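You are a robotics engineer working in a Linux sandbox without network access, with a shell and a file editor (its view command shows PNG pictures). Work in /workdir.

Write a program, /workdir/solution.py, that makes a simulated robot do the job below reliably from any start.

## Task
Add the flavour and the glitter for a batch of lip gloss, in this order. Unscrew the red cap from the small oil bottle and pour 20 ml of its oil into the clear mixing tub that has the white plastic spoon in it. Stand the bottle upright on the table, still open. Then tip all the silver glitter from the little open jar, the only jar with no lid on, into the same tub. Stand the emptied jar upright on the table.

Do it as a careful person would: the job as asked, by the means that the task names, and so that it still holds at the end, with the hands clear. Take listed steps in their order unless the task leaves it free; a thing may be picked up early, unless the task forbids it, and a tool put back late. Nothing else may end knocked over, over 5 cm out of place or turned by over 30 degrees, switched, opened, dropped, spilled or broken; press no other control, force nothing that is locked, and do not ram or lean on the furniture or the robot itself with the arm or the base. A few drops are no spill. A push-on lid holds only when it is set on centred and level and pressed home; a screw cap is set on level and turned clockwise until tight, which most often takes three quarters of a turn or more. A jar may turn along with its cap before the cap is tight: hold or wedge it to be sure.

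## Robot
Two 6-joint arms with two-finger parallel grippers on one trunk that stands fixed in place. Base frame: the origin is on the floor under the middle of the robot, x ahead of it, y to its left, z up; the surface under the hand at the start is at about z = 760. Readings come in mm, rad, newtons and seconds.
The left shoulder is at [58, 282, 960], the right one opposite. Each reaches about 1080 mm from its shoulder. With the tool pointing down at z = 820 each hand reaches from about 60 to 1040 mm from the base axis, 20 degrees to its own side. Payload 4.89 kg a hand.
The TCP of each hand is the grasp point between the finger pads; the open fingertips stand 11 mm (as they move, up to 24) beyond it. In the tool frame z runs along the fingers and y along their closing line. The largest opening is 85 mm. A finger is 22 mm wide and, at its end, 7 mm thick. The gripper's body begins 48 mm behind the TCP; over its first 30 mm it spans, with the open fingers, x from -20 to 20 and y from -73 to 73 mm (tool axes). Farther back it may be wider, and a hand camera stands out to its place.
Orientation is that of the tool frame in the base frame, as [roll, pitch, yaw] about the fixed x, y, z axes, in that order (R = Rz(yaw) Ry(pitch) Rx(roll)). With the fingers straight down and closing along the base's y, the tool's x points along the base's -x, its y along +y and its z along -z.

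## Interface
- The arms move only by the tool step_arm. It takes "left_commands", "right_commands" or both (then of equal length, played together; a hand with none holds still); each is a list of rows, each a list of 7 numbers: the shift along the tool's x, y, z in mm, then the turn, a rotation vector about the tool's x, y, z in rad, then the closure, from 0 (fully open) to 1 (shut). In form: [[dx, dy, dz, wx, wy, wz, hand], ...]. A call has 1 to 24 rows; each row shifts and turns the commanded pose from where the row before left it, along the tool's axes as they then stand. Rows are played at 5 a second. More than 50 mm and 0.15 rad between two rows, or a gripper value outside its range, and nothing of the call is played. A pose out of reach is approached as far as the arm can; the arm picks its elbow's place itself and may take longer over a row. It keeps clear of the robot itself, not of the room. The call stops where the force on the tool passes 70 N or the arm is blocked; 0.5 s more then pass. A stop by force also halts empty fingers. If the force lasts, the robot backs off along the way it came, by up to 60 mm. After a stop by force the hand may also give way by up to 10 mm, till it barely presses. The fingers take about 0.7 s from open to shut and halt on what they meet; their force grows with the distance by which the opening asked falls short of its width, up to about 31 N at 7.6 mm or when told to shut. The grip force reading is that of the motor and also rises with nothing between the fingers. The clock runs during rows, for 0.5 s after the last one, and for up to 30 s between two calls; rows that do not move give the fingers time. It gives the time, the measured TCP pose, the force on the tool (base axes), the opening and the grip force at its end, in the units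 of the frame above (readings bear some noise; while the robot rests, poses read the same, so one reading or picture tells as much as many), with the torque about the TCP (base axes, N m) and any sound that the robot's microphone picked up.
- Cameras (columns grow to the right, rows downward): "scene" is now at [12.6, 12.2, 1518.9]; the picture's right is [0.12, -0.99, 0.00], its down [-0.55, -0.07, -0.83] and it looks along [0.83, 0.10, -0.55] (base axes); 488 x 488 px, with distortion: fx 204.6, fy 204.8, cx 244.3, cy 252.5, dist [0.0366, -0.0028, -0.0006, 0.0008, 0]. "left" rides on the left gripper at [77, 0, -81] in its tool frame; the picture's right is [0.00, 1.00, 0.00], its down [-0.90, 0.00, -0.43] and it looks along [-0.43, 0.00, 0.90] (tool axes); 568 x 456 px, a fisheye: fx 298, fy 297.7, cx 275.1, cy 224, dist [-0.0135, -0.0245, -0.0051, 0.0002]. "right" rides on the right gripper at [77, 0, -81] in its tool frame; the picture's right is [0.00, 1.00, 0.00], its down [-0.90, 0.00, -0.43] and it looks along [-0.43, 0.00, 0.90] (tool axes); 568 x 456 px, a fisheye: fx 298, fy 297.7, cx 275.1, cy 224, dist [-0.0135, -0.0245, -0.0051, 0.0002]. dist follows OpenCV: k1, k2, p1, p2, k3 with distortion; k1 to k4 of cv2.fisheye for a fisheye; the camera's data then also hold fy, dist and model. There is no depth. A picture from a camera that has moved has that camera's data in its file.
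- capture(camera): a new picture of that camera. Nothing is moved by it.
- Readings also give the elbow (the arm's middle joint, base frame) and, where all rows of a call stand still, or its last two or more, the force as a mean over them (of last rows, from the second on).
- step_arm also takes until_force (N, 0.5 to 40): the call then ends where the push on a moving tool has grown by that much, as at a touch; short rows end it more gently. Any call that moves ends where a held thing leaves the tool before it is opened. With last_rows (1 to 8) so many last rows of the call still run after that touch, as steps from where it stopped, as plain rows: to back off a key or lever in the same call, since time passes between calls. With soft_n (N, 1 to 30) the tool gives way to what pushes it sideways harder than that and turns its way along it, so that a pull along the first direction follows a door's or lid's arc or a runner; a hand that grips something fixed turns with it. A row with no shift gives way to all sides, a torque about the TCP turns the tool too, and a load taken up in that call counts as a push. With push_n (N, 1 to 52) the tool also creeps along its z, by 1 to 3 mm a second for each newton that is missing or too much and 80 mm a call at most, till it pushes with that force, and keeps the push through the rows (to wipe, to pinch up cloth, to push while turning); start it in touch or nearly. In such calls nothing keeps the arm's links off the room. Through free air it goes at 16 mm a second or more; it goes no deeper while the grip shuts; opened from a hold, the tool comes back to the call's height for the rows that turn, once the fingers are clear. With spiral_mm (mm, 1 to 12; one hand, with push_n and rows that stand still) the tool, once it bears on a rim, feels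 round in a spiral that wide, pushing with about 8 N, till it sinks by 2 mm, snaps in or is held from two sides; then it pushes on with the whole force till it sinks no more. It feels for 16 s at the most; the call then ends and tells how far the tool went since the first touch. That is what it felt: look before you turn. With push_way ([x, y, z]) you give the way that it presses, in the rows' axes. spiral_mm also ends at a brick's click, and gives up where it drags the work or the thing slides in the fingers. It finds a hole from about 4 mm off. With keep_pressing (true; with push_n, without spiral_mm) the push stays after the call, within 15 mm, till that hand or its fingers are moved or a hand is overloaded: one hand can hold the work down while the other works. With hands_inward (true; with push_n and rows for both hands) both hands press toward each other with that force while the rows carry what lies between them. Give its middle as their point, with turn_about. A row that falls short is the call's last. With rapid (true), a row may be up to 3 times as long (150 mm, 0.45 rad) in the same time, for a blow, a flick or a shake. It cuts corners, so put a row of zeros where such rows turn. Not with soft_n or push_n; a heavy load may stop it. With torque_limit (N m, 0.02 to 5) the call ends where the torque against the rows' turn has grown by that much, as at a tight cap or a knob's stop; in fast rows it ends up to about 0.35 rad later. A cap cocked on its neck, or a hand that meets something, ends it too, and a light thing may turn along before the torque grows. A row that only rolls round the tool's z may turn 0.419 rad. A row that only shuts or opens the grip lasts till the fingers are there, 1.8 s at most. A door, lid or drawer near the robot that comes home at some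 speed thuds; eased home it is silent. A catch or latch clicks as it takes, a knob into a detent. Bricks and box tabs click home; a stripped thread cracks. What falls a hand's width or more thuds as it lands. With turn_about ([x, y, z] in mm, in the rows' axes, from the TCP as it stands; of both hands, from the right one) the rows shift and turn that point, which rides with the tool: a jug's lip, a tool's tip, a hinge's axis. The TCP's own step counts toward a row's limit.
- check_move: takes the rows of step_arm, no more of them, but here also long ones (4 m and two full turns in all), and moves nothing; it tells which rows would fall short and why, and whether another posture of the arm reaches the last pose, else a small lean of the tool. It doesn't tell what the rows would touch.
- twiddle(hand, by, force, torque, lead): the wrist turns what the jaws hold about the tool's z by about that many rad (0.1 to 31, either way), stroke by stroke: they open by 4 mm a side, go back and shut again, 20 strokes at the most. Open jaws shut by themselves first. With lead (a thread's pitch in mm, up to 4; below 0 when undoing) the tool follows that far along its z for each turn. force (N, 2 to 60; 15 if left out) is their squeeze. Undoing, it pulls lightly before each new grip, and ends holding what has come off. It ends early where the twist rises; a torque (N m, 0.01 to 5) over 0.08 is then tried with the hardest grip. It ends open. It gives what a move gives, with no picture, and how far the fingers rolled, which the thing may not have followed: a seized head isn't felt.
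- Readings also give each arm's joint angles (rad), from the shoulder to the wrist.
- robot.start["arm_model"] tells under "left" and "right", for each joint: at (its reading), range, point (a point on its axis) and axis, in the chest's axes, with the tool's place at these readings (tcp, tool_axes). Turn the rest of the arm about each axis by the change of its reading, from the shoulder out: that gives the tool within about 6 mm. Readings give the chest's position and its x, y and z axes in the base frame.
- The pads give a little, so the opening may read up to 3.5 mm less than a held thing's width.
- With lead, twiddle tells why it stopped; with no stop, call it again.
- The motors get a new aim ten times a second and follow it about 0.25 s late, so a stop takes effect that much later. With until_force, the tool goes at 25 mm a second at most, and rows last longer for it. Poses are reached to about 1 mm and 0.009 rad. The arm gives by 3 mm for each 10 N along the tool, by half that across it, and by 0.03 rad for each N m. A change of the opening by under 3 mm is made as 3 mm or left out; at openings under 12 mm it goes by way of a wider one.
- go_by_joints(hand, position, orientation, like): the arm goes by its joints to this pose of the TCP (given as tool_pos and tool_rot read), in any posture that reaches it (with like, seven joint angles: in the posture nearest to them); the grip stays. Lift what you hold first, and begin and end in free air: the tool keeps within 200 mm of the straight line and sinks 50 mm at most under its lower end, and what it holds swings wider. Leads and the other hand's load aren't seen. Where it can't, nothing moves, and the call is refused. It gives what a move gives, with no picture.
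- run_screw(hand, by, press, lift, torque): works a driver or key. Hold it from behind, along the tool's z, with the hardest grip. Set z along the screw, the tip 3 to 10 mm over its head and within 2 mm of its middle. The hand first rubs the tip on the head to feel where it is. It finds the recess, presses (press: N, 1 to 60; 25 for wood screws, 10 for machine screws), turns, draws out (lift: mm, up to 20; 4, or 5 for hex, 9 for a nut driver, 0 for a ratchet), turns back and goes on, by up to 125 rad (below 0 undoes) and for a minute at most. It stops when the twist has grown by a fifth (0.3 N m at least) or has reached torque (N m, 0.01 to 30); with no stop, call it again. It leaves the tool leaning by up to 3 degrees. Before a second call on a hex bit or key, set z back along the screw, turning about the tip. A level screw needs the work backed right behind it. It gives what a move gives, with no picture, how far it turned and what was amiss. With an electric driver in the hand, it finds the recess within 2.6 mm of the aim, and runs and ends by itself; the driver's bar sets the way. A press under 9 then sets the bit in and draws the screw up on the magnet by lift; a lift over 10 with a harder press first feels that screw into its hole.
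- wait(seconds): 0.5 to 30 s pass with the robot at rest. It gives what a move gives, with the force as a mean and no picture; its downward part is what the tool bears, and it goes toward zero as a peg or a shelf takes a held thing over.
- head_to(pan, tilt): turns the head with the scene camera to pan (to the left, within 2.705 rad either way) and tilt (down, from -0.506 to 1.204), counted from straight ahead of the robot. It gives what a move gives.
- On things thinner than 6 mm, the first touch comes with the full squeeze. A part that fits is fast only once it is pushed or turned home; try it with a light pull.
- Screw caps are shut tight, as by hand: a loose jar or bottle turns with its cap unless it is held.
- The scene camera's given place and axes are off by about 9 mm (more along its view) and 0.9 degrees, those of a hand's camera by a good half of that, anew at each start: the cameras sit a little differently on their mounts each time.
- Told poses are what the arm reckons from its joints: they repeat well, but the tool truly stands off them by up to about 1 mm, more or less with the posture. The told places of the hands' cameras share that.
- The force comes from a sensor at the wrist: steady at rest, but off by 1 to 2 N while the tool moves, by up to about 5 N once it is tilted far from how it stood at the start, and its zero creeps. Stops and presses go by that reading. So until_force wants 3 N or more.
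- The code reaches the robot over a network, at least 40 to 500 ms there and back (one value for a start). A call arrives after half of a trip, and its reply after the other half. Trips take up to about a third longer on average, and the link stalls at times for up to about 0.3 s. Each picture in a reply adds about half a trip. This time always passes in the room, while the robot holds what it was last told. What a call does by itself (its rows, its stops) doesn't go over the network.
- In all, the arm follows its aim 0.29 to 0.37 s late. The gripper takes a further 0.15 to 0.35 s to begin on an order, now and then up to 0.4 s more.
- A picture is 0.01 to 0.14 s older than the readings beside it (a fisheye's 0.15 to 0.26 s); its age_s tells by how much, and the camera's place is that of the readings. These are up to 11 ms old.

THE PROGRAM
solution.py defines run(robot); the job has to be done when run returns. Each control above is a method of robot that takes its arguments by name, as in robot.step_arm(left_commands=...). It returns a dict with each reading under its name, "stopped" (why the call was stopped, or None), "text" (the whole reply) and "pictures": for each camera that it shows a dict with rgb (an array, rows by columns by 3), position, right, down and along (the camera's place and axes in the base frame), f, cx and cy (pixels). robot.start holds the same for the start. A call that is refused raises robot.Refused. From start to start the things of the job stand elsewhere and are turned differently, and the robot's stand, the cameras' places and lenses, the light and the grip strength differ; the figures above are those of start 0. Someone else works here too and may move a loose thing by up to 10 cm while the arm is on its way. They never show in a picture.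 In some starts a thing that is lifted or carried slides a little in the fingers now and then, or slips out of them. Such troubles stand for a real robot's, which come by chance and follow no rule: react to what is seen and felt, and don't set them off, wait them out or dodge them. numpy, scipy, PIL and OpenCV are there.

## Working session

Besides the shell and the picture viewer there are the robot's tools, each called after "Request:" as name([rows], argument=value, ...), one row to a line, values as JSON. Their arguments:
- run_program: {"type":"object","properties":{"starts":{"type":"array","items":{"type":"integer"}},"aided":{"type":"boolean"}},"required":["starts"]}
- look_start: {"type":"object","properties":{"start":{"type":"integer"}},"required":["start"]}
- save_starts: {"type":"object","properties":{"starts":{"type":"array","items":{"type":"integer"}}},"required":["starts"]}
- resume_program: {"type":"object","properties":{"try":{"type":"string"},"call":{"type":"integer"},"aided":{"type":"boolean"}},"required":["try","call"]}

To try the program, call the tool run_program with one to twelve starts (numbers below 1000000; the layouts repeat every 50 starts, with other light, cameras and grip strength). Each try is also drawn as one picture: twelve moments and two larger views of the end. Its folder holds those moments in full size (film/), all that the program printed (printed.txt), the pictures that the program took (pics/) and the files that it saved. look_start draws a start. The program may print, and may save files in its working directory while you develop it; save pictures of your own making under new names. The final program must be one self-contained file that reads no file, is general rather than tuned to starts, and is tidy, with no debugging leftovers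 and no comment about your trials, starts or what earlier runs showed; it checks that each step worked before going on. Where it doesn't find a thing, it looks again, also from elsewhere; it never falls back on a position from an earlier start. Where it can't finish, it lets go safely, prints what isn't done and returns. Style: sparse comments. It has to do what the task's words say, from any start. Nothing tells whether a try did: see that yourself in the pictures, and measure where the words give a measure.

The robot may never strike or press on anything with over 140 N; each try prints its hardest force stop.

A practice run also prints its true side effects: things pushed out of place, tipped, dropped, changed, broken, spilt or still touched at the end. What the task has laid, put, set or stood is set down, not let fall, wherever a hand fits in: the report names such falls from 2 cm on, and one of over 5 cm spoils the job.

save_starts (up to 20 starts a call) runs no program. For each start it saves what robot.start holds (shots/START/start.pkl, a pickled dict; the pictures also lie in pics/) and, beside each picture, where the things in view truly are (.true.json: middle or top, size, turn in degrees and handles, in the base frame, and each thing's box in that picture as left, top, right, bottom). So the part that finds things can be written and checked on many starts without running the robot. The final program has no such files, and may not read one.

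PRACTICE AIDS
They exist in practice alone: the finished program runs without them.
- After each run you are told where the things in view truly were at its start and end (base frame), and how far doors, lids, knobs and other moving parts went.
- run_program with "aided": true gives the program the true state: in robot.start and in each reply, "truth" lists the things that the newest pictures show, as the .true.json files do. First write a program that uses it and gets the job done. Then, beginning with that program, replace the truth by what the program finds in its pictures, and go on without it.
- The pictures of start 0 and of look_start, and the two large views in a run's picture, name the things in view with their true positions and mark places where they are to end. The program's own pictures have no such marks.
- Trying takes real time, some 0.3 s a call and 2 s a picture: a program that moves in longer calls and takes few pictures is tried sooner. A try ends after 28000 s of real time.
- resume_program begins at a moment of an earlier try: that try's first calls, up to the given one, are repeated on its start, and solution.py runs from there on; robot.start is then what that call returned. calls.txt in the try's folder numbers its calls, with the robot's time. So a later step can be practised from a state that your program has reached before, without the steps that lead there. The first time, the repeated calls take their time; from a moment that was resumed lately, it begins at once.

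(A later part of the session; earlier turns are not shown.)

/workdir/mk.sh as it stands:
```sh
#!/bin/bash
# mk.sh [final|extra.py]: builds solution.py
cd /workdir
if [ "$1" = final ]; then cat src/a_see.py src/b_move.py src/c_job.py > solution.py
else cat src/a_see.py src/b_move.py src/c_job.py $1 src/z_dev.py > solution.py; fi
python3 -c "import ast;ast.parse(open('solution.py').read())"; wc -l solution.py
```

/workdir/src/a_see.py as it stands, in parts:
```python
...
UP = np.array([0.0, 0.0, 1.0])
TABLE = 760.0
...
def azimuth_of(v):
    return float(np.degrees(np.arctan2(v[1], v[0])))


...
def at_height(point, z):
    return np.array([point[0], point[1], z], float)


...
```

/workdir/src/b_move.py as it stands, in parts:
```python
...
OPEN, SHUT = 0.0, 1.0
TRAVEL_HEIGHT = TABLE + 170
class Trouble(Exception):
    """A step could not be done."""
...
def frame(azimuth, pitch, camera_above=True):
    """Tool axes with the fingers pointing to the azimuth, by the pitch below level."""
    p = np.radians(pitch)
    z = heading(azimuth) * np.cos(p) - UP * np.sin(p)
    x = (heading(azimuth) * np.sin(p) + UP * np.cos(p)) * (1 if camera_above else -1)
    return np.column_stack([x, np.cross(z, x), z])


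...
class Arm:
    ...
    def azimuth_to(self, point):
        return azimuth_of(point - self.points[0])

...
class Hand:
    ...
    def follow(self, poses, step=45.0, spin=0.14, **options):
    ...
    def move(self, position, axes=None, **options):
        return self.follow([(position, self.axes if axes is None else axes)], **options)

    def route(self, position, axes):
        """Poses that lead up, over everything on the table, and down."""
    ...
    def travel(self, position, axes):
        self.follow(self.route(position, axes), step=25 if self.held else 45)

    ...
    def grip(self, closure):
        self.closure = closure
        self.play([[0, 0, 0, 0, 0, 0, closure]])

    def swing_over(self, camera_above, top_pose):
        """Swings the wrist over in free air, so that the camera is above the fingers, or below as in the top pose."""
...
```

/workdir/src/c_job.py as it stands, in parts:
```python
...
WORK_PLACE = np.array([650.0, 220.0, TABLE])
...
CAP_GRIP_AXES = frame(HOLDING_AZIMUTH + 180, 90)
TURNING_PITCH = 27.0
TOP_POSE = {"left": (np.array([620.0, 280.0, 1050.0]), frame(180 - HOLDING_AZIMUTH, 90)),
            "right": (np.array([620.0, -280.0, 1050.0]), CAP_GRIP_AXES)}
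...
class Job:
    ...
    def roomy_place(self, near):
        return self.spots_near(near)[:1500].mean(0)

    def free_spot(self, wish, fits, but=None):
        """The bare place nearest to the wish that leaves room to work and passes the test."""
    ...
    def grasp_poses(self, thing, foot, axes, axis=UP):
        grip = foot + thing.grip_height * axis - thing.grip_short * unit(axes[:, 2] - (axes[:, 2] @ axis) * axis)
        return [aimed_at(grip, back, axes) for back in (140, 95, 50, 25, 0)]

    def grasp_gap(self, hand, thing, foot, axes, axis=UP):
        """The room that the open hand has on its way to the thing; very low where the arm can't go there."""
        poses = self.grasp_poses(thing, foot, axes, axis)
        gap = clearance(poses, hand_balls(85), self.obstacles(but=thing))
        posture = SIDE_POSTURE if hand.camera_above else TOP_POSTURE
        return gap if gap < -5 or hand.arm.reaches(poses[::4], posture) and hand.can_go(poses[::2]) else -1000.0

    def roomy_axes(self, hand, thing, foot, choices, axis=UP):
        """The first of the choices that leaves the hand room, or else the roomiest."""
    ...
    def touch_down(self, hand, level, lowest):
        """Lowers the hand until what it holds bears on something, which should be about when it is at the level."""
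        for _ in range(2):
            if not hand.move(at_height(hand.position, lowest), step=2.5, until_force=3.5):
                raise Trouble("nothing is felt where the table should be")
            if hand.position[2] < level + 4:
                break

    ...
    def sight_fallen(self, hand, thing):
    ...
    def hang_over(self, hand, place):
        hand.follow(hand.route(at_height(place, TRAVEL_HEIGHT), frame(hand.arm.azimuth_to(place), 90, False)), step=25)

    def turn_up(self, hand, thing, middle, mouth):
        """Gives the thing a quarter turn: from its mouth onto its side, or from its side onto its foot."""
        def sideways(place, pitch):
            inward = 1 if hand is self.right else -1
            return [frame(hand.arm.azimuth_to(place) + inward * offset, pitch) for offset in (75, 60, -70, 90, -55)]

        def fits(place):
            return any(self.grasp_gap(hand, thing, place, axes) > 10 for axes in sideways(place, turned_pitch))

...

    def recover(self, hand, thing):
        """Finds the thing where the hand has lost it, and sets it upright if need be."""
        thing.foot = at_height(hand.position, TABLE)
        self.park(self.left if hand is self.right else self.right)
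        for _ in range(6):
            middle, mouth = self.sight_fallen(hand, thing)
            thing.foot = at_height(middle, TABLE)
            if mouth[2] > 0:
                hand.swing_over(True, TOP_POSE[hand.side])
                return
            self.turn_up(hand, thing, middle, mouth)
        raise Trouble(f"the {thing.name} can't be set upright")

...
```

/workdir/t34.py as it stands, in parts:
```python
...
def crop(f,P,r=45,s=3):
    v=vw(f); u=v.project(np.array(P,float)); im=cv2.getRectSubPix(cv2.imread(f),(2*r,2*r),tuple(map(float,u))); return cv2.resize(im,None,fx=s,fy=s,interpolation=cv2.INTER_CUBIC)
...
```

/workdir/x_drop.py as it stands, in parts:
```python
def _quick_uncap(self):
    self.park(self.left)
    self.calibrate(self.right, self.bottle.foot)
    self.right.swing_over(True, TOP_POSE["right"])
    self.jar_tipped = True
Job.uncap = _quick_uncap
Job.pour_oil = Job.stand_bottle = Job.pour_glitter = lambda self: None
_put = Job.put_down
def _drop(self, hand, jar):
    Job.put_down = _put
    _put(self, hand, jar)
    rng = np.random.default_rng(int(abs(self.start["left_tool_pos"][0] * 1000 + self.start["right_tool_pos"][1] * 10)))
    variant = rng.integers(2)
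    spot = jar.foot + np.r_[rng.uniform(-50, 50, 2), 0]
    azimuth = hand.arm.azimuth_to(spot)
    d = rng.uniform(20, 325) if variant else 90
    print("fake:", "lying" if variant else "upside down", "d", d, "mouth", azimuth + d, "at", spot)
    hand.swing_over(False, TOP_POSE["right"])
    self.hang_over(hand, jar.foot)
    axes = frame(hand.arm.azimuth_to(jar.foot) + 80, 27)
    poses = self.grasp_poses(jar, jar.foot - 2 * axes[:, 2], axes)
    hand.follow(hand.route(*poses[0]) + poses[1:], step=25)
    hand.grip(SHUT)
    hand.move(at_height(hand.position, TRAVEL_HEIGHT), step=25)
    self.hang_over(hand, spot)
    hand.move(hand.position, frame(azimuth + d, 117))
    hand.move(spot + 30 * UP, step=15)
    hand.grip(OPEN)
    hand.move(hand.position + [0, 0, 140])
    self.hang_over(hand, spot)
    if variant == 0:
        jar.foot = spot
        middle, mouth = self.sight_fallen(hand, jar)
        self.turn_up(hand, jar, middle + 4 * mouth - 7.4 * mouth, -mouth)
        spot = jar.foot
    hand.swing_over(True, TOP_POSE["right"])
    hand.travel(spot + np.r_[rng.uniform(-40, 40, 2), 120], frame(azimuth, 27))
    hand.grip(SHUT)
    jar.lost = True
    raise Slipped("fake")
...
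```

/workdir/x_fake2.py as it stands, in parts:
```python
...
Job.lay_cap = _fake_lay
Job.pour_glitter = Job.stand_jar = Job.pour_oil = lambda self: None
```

```bash
cd /workdir; tail -110 runs/044_start1/log.txt | cut -c1-210
```

```text
75.1 IN[-3  0  7]t1 r stand_jar>_drop>put_down>stand>move n2 [609.9, -6.1, 807.3] w40.8 F[-2.7, -1.4, 1.3] 
78.5 IN[-3  0  8]t1 r stand_jar>_drop>put_down>stand>touch_down>move n21 [610.5, -6.0, 782.5] w40.8 F[-2.8, -1.1, 2.9] stopped in row 13 (right hand): the force on the tool changed by as much as was asked; the 
80.3 r stand_jar>_drop>put_down>release>grip n1 [610.3, -7.0, 782.5] w84.8 F[-2.7, -1.1, 2.4] 
82.2 r stand_jar>_drop>put_down>release>move n5 [510.2, -81.1, 846.7] w84.8 F[-2.0, -1.3, 1.4] 
  PIC 17 right stand_jar>_drop>put_down>release {'cher': ([753.0, -6.0, 806.0], 0), 'mixi': ([910.0, 50.0, 799.0], 0), 'glit': ([615.0, -3.0, 776.0], 0)}
     = find_jar (array([614.538,  -4.027, 760.   ]), 0.870131365954876)
86.0 r stand_jar>_drop>put_down>park>travel n11 [559.2, -429.1, 1051.7] w84.8 F[-2.3, -3.1, 2.2] 
88.3 r stand_jar>_drop>swing_over>travel n3 [560.2, -549.5, 1019.8] w84.8 F[-2.5, -2.1, 1.8] 
92.9 r stand_jar>_drop>swing_over n0 [620.2, -279.8, 1049.8] w84.8 F[-0.2, -0.3, 0.1] 
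94.2 r stand_jar>_drop>swing_over>move n2 [659.4, -330.6, 1020.6] w84.8 F[-0.1, 0.5, -0.3] 
97.9 r stand_jar>_drop>hang_over n14 [615.7, -4.0, 928.6] w84.8 F[-0.2, -0.3, 0.0] 
103.6 r stand_jar>_drop n24 [627.1, -29.6, 794.2] w84.8 F[-1.6, 3.1, -1.6] 
104.9 r stand_jar>_drop n2 [616.8, -9.6, 783.5] w84.8 F[-1.8, 2.8, -1.0] 
107.4 r stand_jar>_drop>grip n1 [617.0, -9.9, 783.6] w40.0 F[-1.8, 2.7, -1.1] 
109.5 r stand_jar>_drop>move n6 [617.5, -9.5, 929.7] w40.0 F[-2.6, 2.7, -1.6] 
113.4 r stand_jar>_drop>hang_over n15 [576.9, -4.7, 930.1] w40.0 F[0.2, 0.6, -0.1] 
116.7 r stand_jar>_drop>move n12 [576.7, -4.5, 930.2] w40.0 F[0.0, -2.0, 0.6] 
119.6 r stand_jar>_drop>move n10 [576.5, -4.7, 790.0] w40.0 F[0.1, -1.9, 1.3] 
121.5 r stand_jar>_drop>grip n1 [576.1, -4.7, 790.0] w85.2 F[0.1, -1.4, 1.0] 
123.2 r stand_jar>_drop>move n4 [575.7, -5.1, 929.8] w85.2 F[0.2, -1.4, 0.6] 
126.5 r stand_jar>_drop>hang_over n12 [577.0, -4.4, 930.0] w85.2 F[0.2, 0.2, 0.5] 
127.6 r stand_jar>_drop>sight_fallen>move n1 [577.1, -4.7, 929.9] w85.2 F[0.3, 0.1, 0.2] 
128.7 r stand_jar>_drop>sight_fallen>grip n1 [577.1, -4.7, 929.9] w85.2 F[0.1, -0.2, 0.3] 
130.8 r stand_jar>_drop>sight_fallen>search>look_at>travel n4 [458.7, -99.0, 1019.7] w85.2 F[-0.3, -0.5, 1.2] 
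  PIC 18 right stand_jar>_drop>sight_fallen>search>look_at {'cher': ([753.0, -6.0, 806.0], 0), 'mixi': ([910.0, 50.0, 799.0], 0), 'glit': ([581.0, -11.0, 780.0], 96)}
133.1 r stand_jar>_drop>sight_fallen>search>look_at>travel n4 [510.3, -139.5, 1020.2] w85.2 F[-1.3, -0.4, 0.5] 
  PIC 19 right stand_jar>_drop>sight_fallen>search>look_at {'cher': ([753.0, -6.0, 806.0], 0), 'mixi': ([910.0, 50.0, 799.0], 0), 'glit': ([581.0, -11.0, 780.0], 96)}
136.1 r stand_jar>_drop>sight_fallen>search>look_at>travel n7 [431.3, -40.5, 1019.6] w85.2 F[-0.6, -1.0, 1.4] 
  PIC 20 right stand_jar>_drop>sight_fallen>search>look_at {'cher': ([753.0, -6.0, 806.0], 0), 'mixi': ([910.0, 50.0, 799.0], 0), 'glit': ([581.0, -11.0, 780.0], 96)}
     = find_fallen_jar (array([580.211, -11.185, 779.5  ]), array([ 0.342, -0.94 , -0.   ]))
141.1 r stand_jar>_drop>sight_fallen>search>jar_finder>from_above>look_at>travel n5 [580.7, -11.2, 929.2] w85.2 F[-0.2, 0.0, 0.8] 
  PIC 21 right stand_jar>_drop>sight_fallen>search>jar_finder>from_above>look_at {'cher': ([753.0, -6.0, 806.0], 0), 'mixi': ([910.0, 50.0, 799.0], 0), 'glit': ([581.0, -11.0, 780.0], 96)}
     = find_fallen_jar (array([578.782, -10.249, 779.5  ]), array([-0.643,  0.766,  0.   ]))
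143.4 r stand_jar>_drop>turn_up>hang_over n1 [581.1, -12.6, 930.5] w85.2 F[-0.3, 0.1, 0.5] 
149.2 r stand_jar>_drop>turn_up n20 [580.6, -14.3, 788.0] w85.2 F[0.1, 1.5, 0.0] 
151.5 r stand_jar>_drop>turn_up>grip n1 [580.6, -14.4, 788.1] w40.4 F[0.0, 1.4, 0.2] 
153.5 r stand_jar>_drop>turn_up>move n6 [580.4, -14.4, 929.3] w40.4 F[-0.2, 2.0, -0.7] 
156.8 r stand_jar>_drop>turn_up>hang_over n12 [614.2, 14.8, 930.2] w40.4 F[0.4, 0.0, -0.3] 
161.8 r stand_jar>_drop>turn_up n20 [613.9, 13.8, 810.4] w40.4 F[-2.5, 2.9, -1.2] 
165.6 r stand_jar>_drop>turn_up>touch_down>move n17 [614.1, 14.0, 780.7] w40.4 F[-2.2, 2.5, 0.3] stopped in row 15 (right hand): the force on the tool changed by as much as was asked; the commanded pose now 
167.5 r stand_jar>_drop>turn_up>grip n1 [614.0, 14.0, 780.8] w85.2 F[-2.5, 2.8, -1.2] 
169.8 r stand_jar>_drop>turn_up>move n6 [613.6, 14.7, 928.9] w85.2 F[-2.3, 2.6, -0.8] 
173.7 r stand_jar>_drop>turn_up>hang_over n15 [613.7, 14.3, 930.8] w85.2 F[-0.4, 0.1, 0.0] 
176.2 r stand_jar>_drop>swing_over>travel n8 [621.0, -280.7, 1048.7] w85.2 F[0.2, 0.2, -0.2] 
179.9 r stand_jar>_drop>swing_over n0 [560.1, -550.4, 1019.9] w85.2 F[-2.5, -2.1, 1.7] 
182.0 r stand_jar>_drop>swing_over>move n6 [660.9, -330.1, 1019.4] w85.2 F[-2.6, -1.9, 2.4] 
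184.9 r stand_jar>_drop>travel n10 [603.8, -16.7, 879.3] w85.2 F[-2.6, -1.3, 1.7] 
186.8 r stand_jar>_drop>grip n1 [603.9, -17.0, 879.3] w0.0 F[-2.5, -1.3, 1.6] 
187.9 l stand_jar>put_down>take>recover>park>travel n1 [560.1, 429.9, 1049.4] w85.2 F[-0.5, -3.4, -0.9] 
189.2 r stand_jar>put_down>take>recover>sight_fallen>move n2 [604.0, -16.3, 929.7] w0.0 F[-2.7, -1.4, 1.8] 
191.3 r stand_jar>put_down>take>recover>sight_fallen>grip n1 [604.0, -16.3, 929.7] w85.2 F[-2.7, -1.4, 1.8] 
193.6 r stand_jar>put_down>take>recover>sight_fallen>search>look_at>travel n5 [449.3, -131.6, 990.5] w85.2 F[-1.1, -0.6, 0.9] 
  PIC 22 right stand_jar>put_down>take>recover>sight_fallen>search>look_at {'cher': ([753.0, -6.0, 806.0], 0), 'mixi': ([910.0, 50.0, 799.0], 0), 'glit': ([607.0, 23.0, 778.0], 178)}
196.0 r stand_jar>put_down>take>recover>sight_fallen>search>look_at>travel n4 [512.1, -187.4, 989.7] w85.2 F[-1.9, 0.0, 0.4] 
  PIC 23 right stand_jar>put_down>take>recover>sight_fallen>search>look_at {'cher': ([753.0, -6.0, 806.0], 0), 'mixi': ([910.0, 50.0, 799.0], 0), 'glit': ([607.0, 23.0, 778.0], 178)}
198.9 r stand_jar>put_down>take>recover>sight_fallen>search>look_at>travel n7 [413.8, -55.8, 989.6] w85.2 F[-1.2, -1.8, 1.4] 
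  PIC 24 right stand_jar>put_down>take>recover>sight_fallen>search>look_at {'cher': ([753.0, -6.0, 806.0], 0), 'mixi': ([910.0, 50.0, 799.0], 0), 'glit': ([608.0, 23.0, 778.0], 179)}
     = find_fallen_jar (array([606.4,  23. , 770.3]), array([-0., -0., -1.]))
204.3 r stand_jar>put_down>take>recover>sight_fallen>search>jar_finder>from_above>look_at>travel n5 [576.3, -0.5, 930.1] w85.2 F[-2.0, -0.7, 0.9] 
  PIC 25 right stand_jar>put_down>take>recover>sight_fallen>search>jar_finder>from_above>look_at {'cher': ([753.0, -6.0, 806.0], 0), 'mixi': ([910.0, 50.0, 799.0], 0), 'glit': ([608.0, 23.0, 778.0], 179)}
     = find_fallen_jar None
207.5 r stand_jar>put_down>take>recover>sight_fallen>search>look_at>travel n3 [471.1, 12.6, 989.6] w85.2 F[-1.2, -0.9, 0.9] 
  PIC 26 right stand_jar>put_down>take>recover>sight_fallen>search>look_at {'cher': ([753.0, -6.0, 806.0], 0), 'mixi': ([910.0, 50.0, 799.0], 0), 'glit': ([608.0, 23.0, 777.0], 179)}
     = find_fallen_jar (array([606.4,  23. , 770.3]), array([-0., -0., -1.]))
215.1 r stand_jar>put_down>take>recover>sight_fallen>search>jar_finder>from_above>look_at>travel n3 [576.9, -1.2, 930.3] w85.2 F[-1.3, -0.7, 1.4] 
  PIC 27 right stand_jar>put_down>take>recover>sight_fallen>search>jar_finder>from_above>look_at {'cher': ([753.0, -6.0, 806.0], 0), 'mixi': ([910.0, 50.0, 799.0], 0), 'glit': ([608.0, 23.0, 777.0], 179)}
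     = find_fallen_jar (array([606.4,  23. , 770.3]), array([-0., -0., -1.]))
219.9 r stand_jar>put_down>take>recover>turn_up>swing_over>travel n13 [557.2, -550.0, 1020.2] w85.2 F[-2.1, -2.3, 1.7] 
223.6 r stand_jar>put_down>take>recover>turn_up>swing_over n0 [619.5, -280.3, 1049.4] w85.2 F[0.1, 0.0, -0.1] 
224.9 r stand_jar>put_down>take>recover>turn_up>swing_over>move n2 [660.7, -330.0, 1020.9] w85.2 F[-0.1, 0.3, 0.7] 
228.8 r stand_jar>put_down>take>recover>turn_up>hang_over n15 [606.0, 22.9, 928.6] w85.2 F[0.3, 0.2, -0.3] 
235.3 r stand_jar>put_down>take>recover>turn_up n24 [622.8, -14.1, 800.0] w85.2 F[-1.9, 2.3, -1.5] 
236.8 r stand_jar>put_down>take>recover>turn_up n3 [609.5, 16.8, 783.5] w85.2 F[-2.3, 2.6, -1.0] 
239.5 r stand_jar>put_down>take>recover>turn_up>grip n1 [609.4, 16.9, 783.3] w40.8 F[-2.2, 2.5, -0.8] 
241.6 r stand_jar>put_down>take>recover>turn_up>move n6 [610.1, 16.3, 930.0] w40.8 F[-2.5, 3.3, -1.6] 
245.5 r stand_jar>put_down>take>recover>turn_up>hang_over n15 [631.4, 62.4, 930.0] w40.8 F[0.3, 0.1, 0.3] 
250.2 r stand_jar>put_down>take>recover>turn_up n19 [632.3, 61.7, 810.4] w40.8 F[0.1, -1.8, 0.4] 
253.3 r stand_jar>put_down>take>recover>turn_up>touch_down>move n17 [633.1, 62.6, 789.8] w40.8 F[0.1, -1.4, 3.9] stopped in row 12 (right hand): the force on the tool changed by as much as was asked; the comman
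255.0 r stand_jar>put_down>take>recover>turn_up>grip n1 [632.8, 62.0, 788.7] w85.2 F[0.1, -1.5, 0.4] 
257.1 r stand_jar>put_down>take>recover>turn_up>move n6 [633.1, 61.6, 930.0] w85.2 F[0.2, -0.9, 1.1] 
260.8 r stand_jar>put_down>take>recover>turn_up>hang_over n14 [631.4, 62.0, 929.6] w85.2 F[0.3, 0.4, -0.3] 
261.9 r stand_jar>put_down>take>recover>sight_fallen>move n1 [631.7, 62.0, 930.3] w85.2 F[0.3, 0.5, 0.0] 
263.0 r stand_jar>put_down>take>recover>sight_fallen>grip n1 [631.7, 62.0, 930.3] w85.2 F[0.2, 0.4, 0.0] 
265.1 r stand_jar>put_down>take>recover>sight_fallen>search>look_at>travel n4 [516.7, -34.8, 1019.9] w85.2 F[-1.0, -0.4, 0.9] 
  PIC 28 right stand_jar>put_down>take>recover>sight_fallen>search>look_at {'cher': ([753.0, -6.0, 806.0], 0), 'mixi': ([910.0, 50.0, 799.0], 0), 'glit': ([647.0, 52.0, 783.0], 105)}
267.5 r stand_jar>put_down>take>recover>sight_fallen>search>look_at>travel n4 [569.5, -73.9, 1020.7] w85.2 F[-0.6, -0.1, 0.5] 
  PIC 29 right stand_jar>put_down>take>recover>sight_fallen>search>look_at {'cher': ([753.0, -6.0, 806.0], 0), 'mixi': ([910.0, 50.0, 799.0], 0), 'glit': ([647.0, 52.0, 783.0], 105)}
270.4 r stand_jar>put_down>take>recover>sight_fallen>search>look_at>travel n7 [487.0, 22.9, 1019.3] w85.2 F[-0.8, -1.5, 1.1] 
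  PIC 30 right stand_jar>put_down>take>recover>sight_fallen>search>look_at {'cher': ([753.0, -6.0, 806.0], 0), 'mixi': ([910.0, 50.0, 799.0], 0), 'glit': ([647.0, 52.0, 783.0], 105)}
     = find_fallen_jar None
275.6 r stand_jar>put_down>take>recover>sight_fallen>search>look_at>travel n5 [533.2, 119.4, 1020.1] w85.2 F[-1.9, -0.7, 0.6] 
  PIC 31 right stand_jar>put_down>take>recover>sight_fallen>search>look_at {'cher': ([753.0, -6.0, 806.0], 0), 'mixi': ([910.0, 50.0, 799.0], 0), 'glit': ([647.0, 52.0, 783.0], 105)}
     = find_fallen_jar None
283.2 r stand_jar>put_down>take>recover>sight_fallen>search>look_at>travel n7 [499.7, -180.1, 1019.9] w85.2 F[-0.5, -0.3, 0.8] 
  PIC 32 right stand_jar>put_down>take>recover>sight_fallen>search>look_at {'cher': ([753.0, -6.0, 806.0], 0), 'mixi': ([910.0, 50.0, 799.0], 0), 'glit': ([647.0, 52.0, 783.0], 105)}
     = find_fallen_jar (array([500.561, 272.695, 779.5  ]), array([ 0.985, -0.174, -0.   ]))
295.2 r stand_jar>put_down>take>recover>sight_fallen>search>jar_finder>from_above>look_at>travel n11 [501.3, 272.1, 927.0] w85.2 F[0.2, 0.0, 0.1] 
  PIC 33 right stand_jar>put_down>take>recover>sight_fallen>search>jar_finder>from_above>look_at {'cher': ([753.0, -6.0, 806.0], 0), 'mixi': ([910.0, 50.0, 799.0], 0), 'glit': ([647.0, 52.0, 783.0], 105)}
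     = find_fallen_jar None
299.2 r stand_jar>put_down>take>recover>sight_fallen>search>look_at>travel n8 [382.6, -51.0, 1019.9] w85.2 F[-1.2, -0.3, 0.2] 
  PIC 34 right stand_jar>put_down>take>recover>sight_fallen>search>look_at {'cher': ([753.0, -6.0, 806.0], 0), 'mixi': ([910.0, 50.0, 799.0], 0), 'glit': ([647.0, 52.0, 783.0], 105)}
     = find_fallen_jar None
314.0 r stand_jar>put_down>take>recover>sight_fallen>search>look_at>travel n6 [628.6, -22.7, 1017.9] w85.2 F[-0.6, -1.0, 1.5] 
  PIC 35 right stand_jar>put_down>take>recover>sight_fallen>search>look_at {'cher': ([753.0, -6.0, 806.0], 0), 'mixi': ([910.0, 50.0, 799.0], 0), 'glit': ([647.0, 52.0, 783.0], 105)}
     = find_fallen_jar (array([812. , 407. , 770.3]), array([-0., -0., -1.]))
  PIC 36 right stand_jar>put_down>take>recover>sight_fallen>search>jar_finder>from_above>look_at {'cher': ([753.0, -6.0, 806.0], 0), 'mixi': ([910.0, 50.0, 799.0], 0), 'glit': ([647.0, 52.0, 783.0], 105)}
     = find_fallen_jar (array([829. , 390. , 770.3]), array([-0., -0., -1.]))
332.0 r stand_jar>put_down>take>recover>turn_up>hang_over n19 [747.9, 226.7, 963.4] w85.2 F[-0.5, -0.5, 0.0] 
337.2 r let_go>park>travel n16 [563.8, -430.4, 1050.4] w85.2 F[-0.2, -1.5, 1.2] 
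338.3 l let_go>park>travel n1 [560.3, 430.0, 1050.4] w85.2 F[-0.6, -3.5, -0.8] 
```

```bash
cd /workdir; grep -A14 "PIC 21" runs/044_start36/log.txt | cut -c1-200; ls runs/044_start36/film runs/044_start36/pics | tr '\n' ' ' | cut -c1-1500; grep -n "turn_up" runs/044_start36/log.txt | head -3; sed -n '/^ *10[0-9]/p;/^ *11[0-9]/p' runs/044_start36/calls.txt | cut -c1-150 | head -30
```

```text
  PIC 21 right stand_jar>put_down>take>recover>sight_fallen>search>jar_finder>from_above>look_at {'cher': ([669.0, 130.0, 806.0], 0), 'mixi': ([910.0, 50.0, 799.0], 0), 'glit': ([599.0, -79.0, 780.0],
     = find_fallen_jar (array([603.072, -82.4  , 779.5  ]), array([ 0.866, -0.5  , -0.   ]))
156.7 r stand_jar>put_down>take>recover>turn_up>swing_over>travel n11 [559.6, -549.5, 1020.2] w85.2 F[-3.5, -1.3, -1.2] 
160.3 r stand_jar>put_down>take>recover>turn_up>swing_over n0 [620.1, -279.8, 1050.2] w85.2 F[-0.9, 0.2, -0.5] 
161.6 r stand_jar>put_down>take>recover>turn_up>swing_over>move n2 [660.0, -331.0, 1020.7] w85.2 F[-0.8, -0.3, 0.3] 
164.7 r stand_jar>put_down>take>recover>turn_up>hang_over n11 [603.7, -81.8, 929.2] w85.2 F[-0.3, -0.1, 0.2] 
170.9 r stand_jar>put_down>take>recover>turn_up n23 [604.0, -82.9, 788.0] w85.2 F[-0.4, -0.6, 1.3] 
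173.4 r stand_jar>put_down>take>recover>turn_up>grip n1 [604.1, -83.1, 788.2] w41.1 F[-0.4, -0.4, 1.4] 
175.5 r stand_jar>put_down>take>recover>turn_up>move n6 [604.5, -83.0, 929.2] w41.1 F[-0.3, 0.1, -0.4] 
179.4 r stand_jar>put_down>take>recover>turn_up>hang_over n15 [632.3, -58.7, 930.4] w41.1 F[-0.3, 0.2, -0.3] 
184.2 r stand_jar>put_down>take>recover>turn_up n20 [631.4, -57.3, 809.3] w41.1 F[-3.4, -0.9, 0.9] 
187.7 r stand_jar>put_down>take>recover>turn_up>touch_down>move n16 [631.5, -57.3, 783.4] w41.1 F[-3.3, -1.1, 2.3] stopped in row 13 (right hand): the force on the tool changed by as much as was asked
189.7 r stand_jar>put_down>take>recover>turn_up>grip n1 [631.4, -57.3, 783.4] w85.2 F[-3.7, -1.3, 1.5] 
191.8 r stand_jar>put_down>take>recover>turn_up>move n6 [631.1, -57.8, 929.4] w85.2 F[-3.9, -1.6, 0.1] 
195.7 r stand_jar>put_down>take>recover>turn_up>hang_over n15 [631.9, -57.9, 930.6] w85.2 F[-0.1, 0.0, -0.2] 
runs/044_start36/film: 00_0s.png 01_17s.png 02_31s.png 03_52s.png 04_71s.png 05_83s.png 06_104s.png 07_119s.png 08_142s.png 09_171s.png 10_196s.png 11_231s.png  runs/044_start36/pics: 000_left.json 000_left.png 000_right.json 000_right.png 000_scene.json 000_scene.png 003_left.json 003_left.png 007_right.json 007_right.png 011_right.json 011_right.png 015_left.json 015_left.png 017_left.json 017_left.png 020_left.json 020_left.png 022_left.json 022_left.png 030_right.json 030_right.png 032_right.json 032_right.png 034_right.json 034_right.png 037_right.json 037_right.png 044_right.json 044_right.png 047_right.json 047_right.png 049_right.json 049_right.png 053_right.json 053_right.png 057_right.json 057_right.png 063_right.json 063_right.png 098_right.json 098_right.png 101_right.json 101_right.png 104_right.json 104_right.png 108_right.json 108_right.png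 133_right.json 133_right.png 136_right.json 136_right.png 140_right.json 140_right.png 143_right.json 143_right.png 146_right.json 146_right.png 150_right.json 150_right.png 
108:156.7 r stand_jar>put_down>take>recover>turn_up>swing_over>travel n11 [559.6, -549.5, 1020.2] w85.2 F[-3.5, -1.3, -1.2] 
109:160.3 r stand_jar>put_down>take>recover>turn_up>swing_over n0 [620.1, -279.8, 1050.2] w85.2 F[-0.9, 0.2, -0.5] 
110:161.6 r stand_jar>put_down>take>recover>turn_up>swing_over>move n2 [660.0, -331.0, 1020.7] w85.2 F[-0.8, -0.3, 0.3] 
100 189.7 s step_arm
101 191.8 s step_arm
102 195.7 s step_arm
103 196.8 s step_arm
104 197.8 s step_arm
105 198.1 s check_move
106 200.7 s step_arm
107 200.9 s capture
108 201.3 s check_move
109 203.8 s step_arm
110 204.1 s capture
111 204.5 s check_move
112 206.7 s step_arm
113 207.0 s capture
114 210.1 s check_move
115 212.0 s step_arm
116 212.2 s capture
117 213.4 s check_move
118 215.5 s step_arm
119 215.8 s capture
```

```bash
cd /workdir; python3 - <<'EOF'
from PIL import Image
d='runs/044_start36/'
ims=[Image.open(d+'pics/108_right.png'),Image.open(d+'pics/133_right.png'),Image.open(d+'pics/143_right.png'),Image.open(d+'film/09_171s.png'),Image.open(d+'film/10_196s.png')]
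print([i.size for i in ims])
M=Image.new('RGB',(1500,900))
for k,im in enumerate(ims[:3]):
    w,h=im.size
    M.paste(im.convert('RGB').crop((w//2-125,h//2-110,w//2+125,h//2+115)).resize((500,450),Image.LANCZOS),(500*k,0))
for k,im in enumerate(ims[3:]):
    M.paste(im.convert('RGB').resize((600,450)),(600*k,450))
M.save('pics/t.png')
EOF
```

```text
[(568, 456), (568, 456), (568, 456), (640, 400), (640, 400)]
```

View /workdir/pics/t.png

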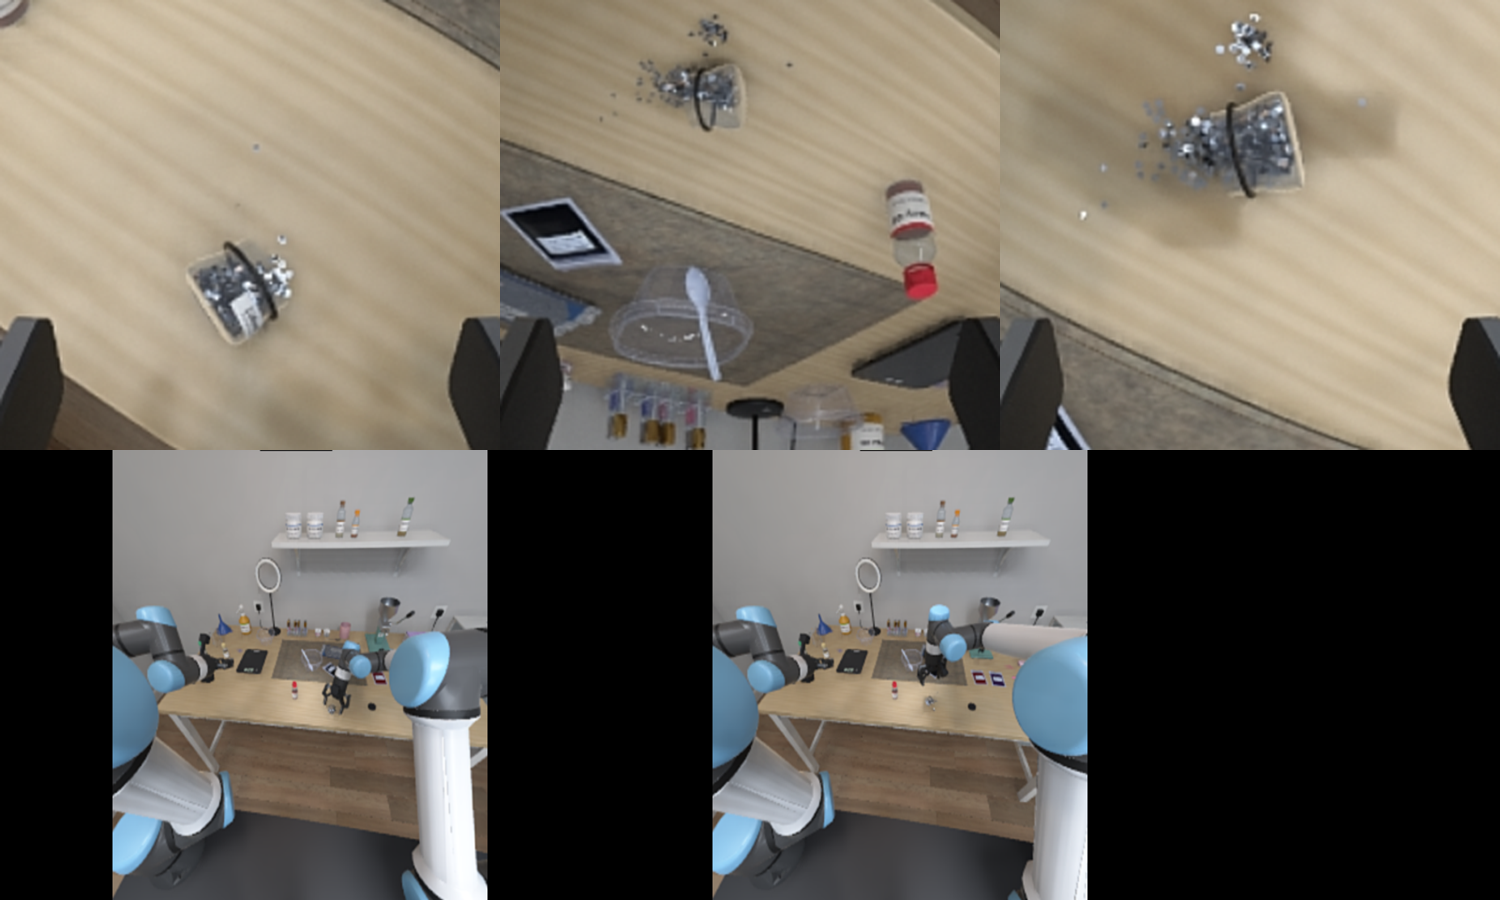

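```bash
cd /workdir; python3 - <<'EOF'
s=open('src/c_job.py').read()
a=s.index('    def turn_up(self'); b=s.index('    def recover(self')
new='''    def sideways(self, hand, place, pitch):
        inward = 1 if hand is self.right else -1
        return [frame(hand.arm.azimuth_to(place) + inward * offset, pitch) for offset in (75, 60, -70, 90, -55)]

    def turning_grip(self, hand, thing, middle, mouth):
        """The poses to grip the fallen thing, and whether that grip can set it on its foot."""
        if mouth[2]:
            axes = self.roomy_axes(hand, thing, thing.foot, self.sideways(hand, middle, TURNING_PITCH))
            return self.grasp_poses(thing, thing.foot - 2 * axes[:, 2], axes), False
        for way in (mouth, -mouth):
            foot = at_height(middle - thing.grip_height * way, TABLE + LYING_GRIP_HEIGHT - thing.grip_short)
            choices = [frame(azimuth_of(way) + offset, TURNING_PITCH + 90) for offset in (0, 8, -8, 16, -16)]
            with suppress(Trouble):
                axes = self.roomy_axes(hand, thing, foot, choices, way)
                return self.grasp_poses(thing, foot - 2 * axes[:, 2], axes, way), way is mouth
        raise Trouble(f"the hand has no way to the fallen {thing.name}")

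    def turn_up(self, hand, thing, middle, mouth):
        """Sets the thing on its foot if one grip can do so, or else lays it so that the next one can."""
        hand.swing_over(False, TOP_POSE[hand.side])
        self.hang_over(hand, middle)
        poses, upright = self.turning_grip(hand, thing, middle, mouth)
        pitch = TURNING_PITCH if upright else TURNING_PITCH + 90
        level = TABLE + (thing.grip_height + 5 if upright else LYING_GRIP_HEIGHT)

        def fits(place):
            return any(self.grasp_gap(hand, thing, place, axes) > 10 for axes in self.sideways(hand, place, pitch))

        spot = self.free_spot(self.roomy_place(middle) if thing is self.jar else WORK_PLACE, fits, but=thing)
        turned = self.roomy_axes(hand, thing, spot, self.sideways(hand, spot, pitch))
        hand.follow(hand.route(*poses[0]) + poses[1:], step=25)
        hand.grip(SHUT)
        if abs(hand.width - thing.width) < 4:
            hand.move(at_height(hand.position, TRAVEL_HEIGHT), step=25)
            self.hang_over(hand, spot)
            hand.follow([(hand.position, turned), (at_height(spot, level + 23), turned)], step=25)
            self.touch_down(hand, level, level - 17)
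            thing.foot = spot
        hand.grip(OPEN)
        hand.move(at_height(hand.position, TRAVEL_HEIGHT), step=25)
        self.hang_over(hand, thing.foot)

'''
s=s[:a]+new+s[b:]
s=s.replace("TURNING_PITCH = 27.0\n","TURNING_PITCH, LYING_GRIP_HEIGHT = 27.0, 26.0\n")
open('src/c_job.py','w').write(s)
x=open('x_drop.py').read()
x=x.replace("    self.jar_tipped = True\nJob.uncap","Job.uncap").replace("Job.pour_oil = Job.stand_bottle = Job.pour_glitter = lambda self: None","Job.pour_oil = lambda self: None")
x=x.replace("def _drop(self, hand, jar):\n","def _drop(self, hand, jar):\n    if jar is not self.jar: return _put(self, hand, jar)\n")
x=x.replace("    axes = frame(hand.arm.azimuth_to(jar.foot) + 80, 27)\n","    axes = self.roomy_axes(hand, jar, jar.foot, self.sideways(hand, jar.foot, 27))\n")
x=x.replace("    hand.move(spot + 30 * UP, step=15)\n    hand.grip(OPEN)\n    hand.move(hand.position + [0, 0, 140])\n    self.hang_over(hand, spot)\n",
"""    hand.move(spot + 30 * UP, step=15)
    hand.grip(OPEN)
    hand.move(hand.position + [0, 0, 140])
    self.hang_over(hand, spot)
""")
# dead-zone variant: grip the standing jar so that its mouth ends opposite to the hand's azimuth is not possible; lay it, then relay it through the -mouth grip
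x=x.replace("    hand.swing_over(True, TOP_POSE[\"right\"])\n    hand.travel(spot","""    if variant == 2:
        jar.foot = spot
        middle, mouth = self.sight_fallen(hand, jar)
        self.hang_over(hand, middle)
        poses, _ = self.turning_grip(hand, jar, middle, -mouth)
        hand.follow(hand.route(*poses[0]) + poses[1:], step=25)
        hand.grip(SHUT)
        hand.move(at_height(hand.position, TRAVEL_HEIGHT), step=25)
        self.hang_over(hand, spot)
        hand.move(hand.position, frame(azimuth + 170, 117))
        hand.move(spot + 30 * UP, step=15)
        hand.grip(OPEN)
        hand.move(hand.position + [0, 0, 140])
        self.hang_over(hand, spot)
    hand.swing_over(True, TOP_POSE["right"])
    hand.travel(spot""")
x=x.replace("variant = rng.integers(2)","variant = rng.choice([0, 1, 2, 2])").replace("d = rng.uniform(20, 325) if variant else 90","d = rng.uniform(20, 325) if variant == 1 else 90").replace('"lying" if variant else "upside down"','variant')
open('x_drop.py','w').write(x)
EOF
cat x_drop.py | head -20; ./mk.sh x_drop.py
```

```text
def _quick_uncap(self):
    self.park(self.left)
    self.calibrate(self.right, self.bottle.foot)
    self.right.swing_over(True, TOP_POSE["right"])
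Job.uncap = _quick_uncap
Job.pour_oil = lambda self: None
_put = Job.put_down
def _drop(self, hand, jar):
    if jar is not self.jar: return _put(self, hand, jar)
    Job.put_down = _put
    _put(self, hand, jar)
    rng = np.random.default_rng(int(abs(self.start["left_tool_pos"][0] * 1000 + self.start["right_tool_pos"][1] * 10)))
    variant = rng.choice([0, 1, 2, 2])
    spot = jar.foot + np.r_[rng.uniform(-50, 50, 2), 0]
    azimuth = hand.arm.azimuth_to(spot)
    d = rng.uniform(20, 325) if variant == 1 else 90
    print("fake:", variant, "d", d, "mouth", azimuth + d, "at", spot)
    hand.swing_over(False, TOP_POSE["right"])
    self.hang_over(hand, jar.foot)
1439 solution.py
```

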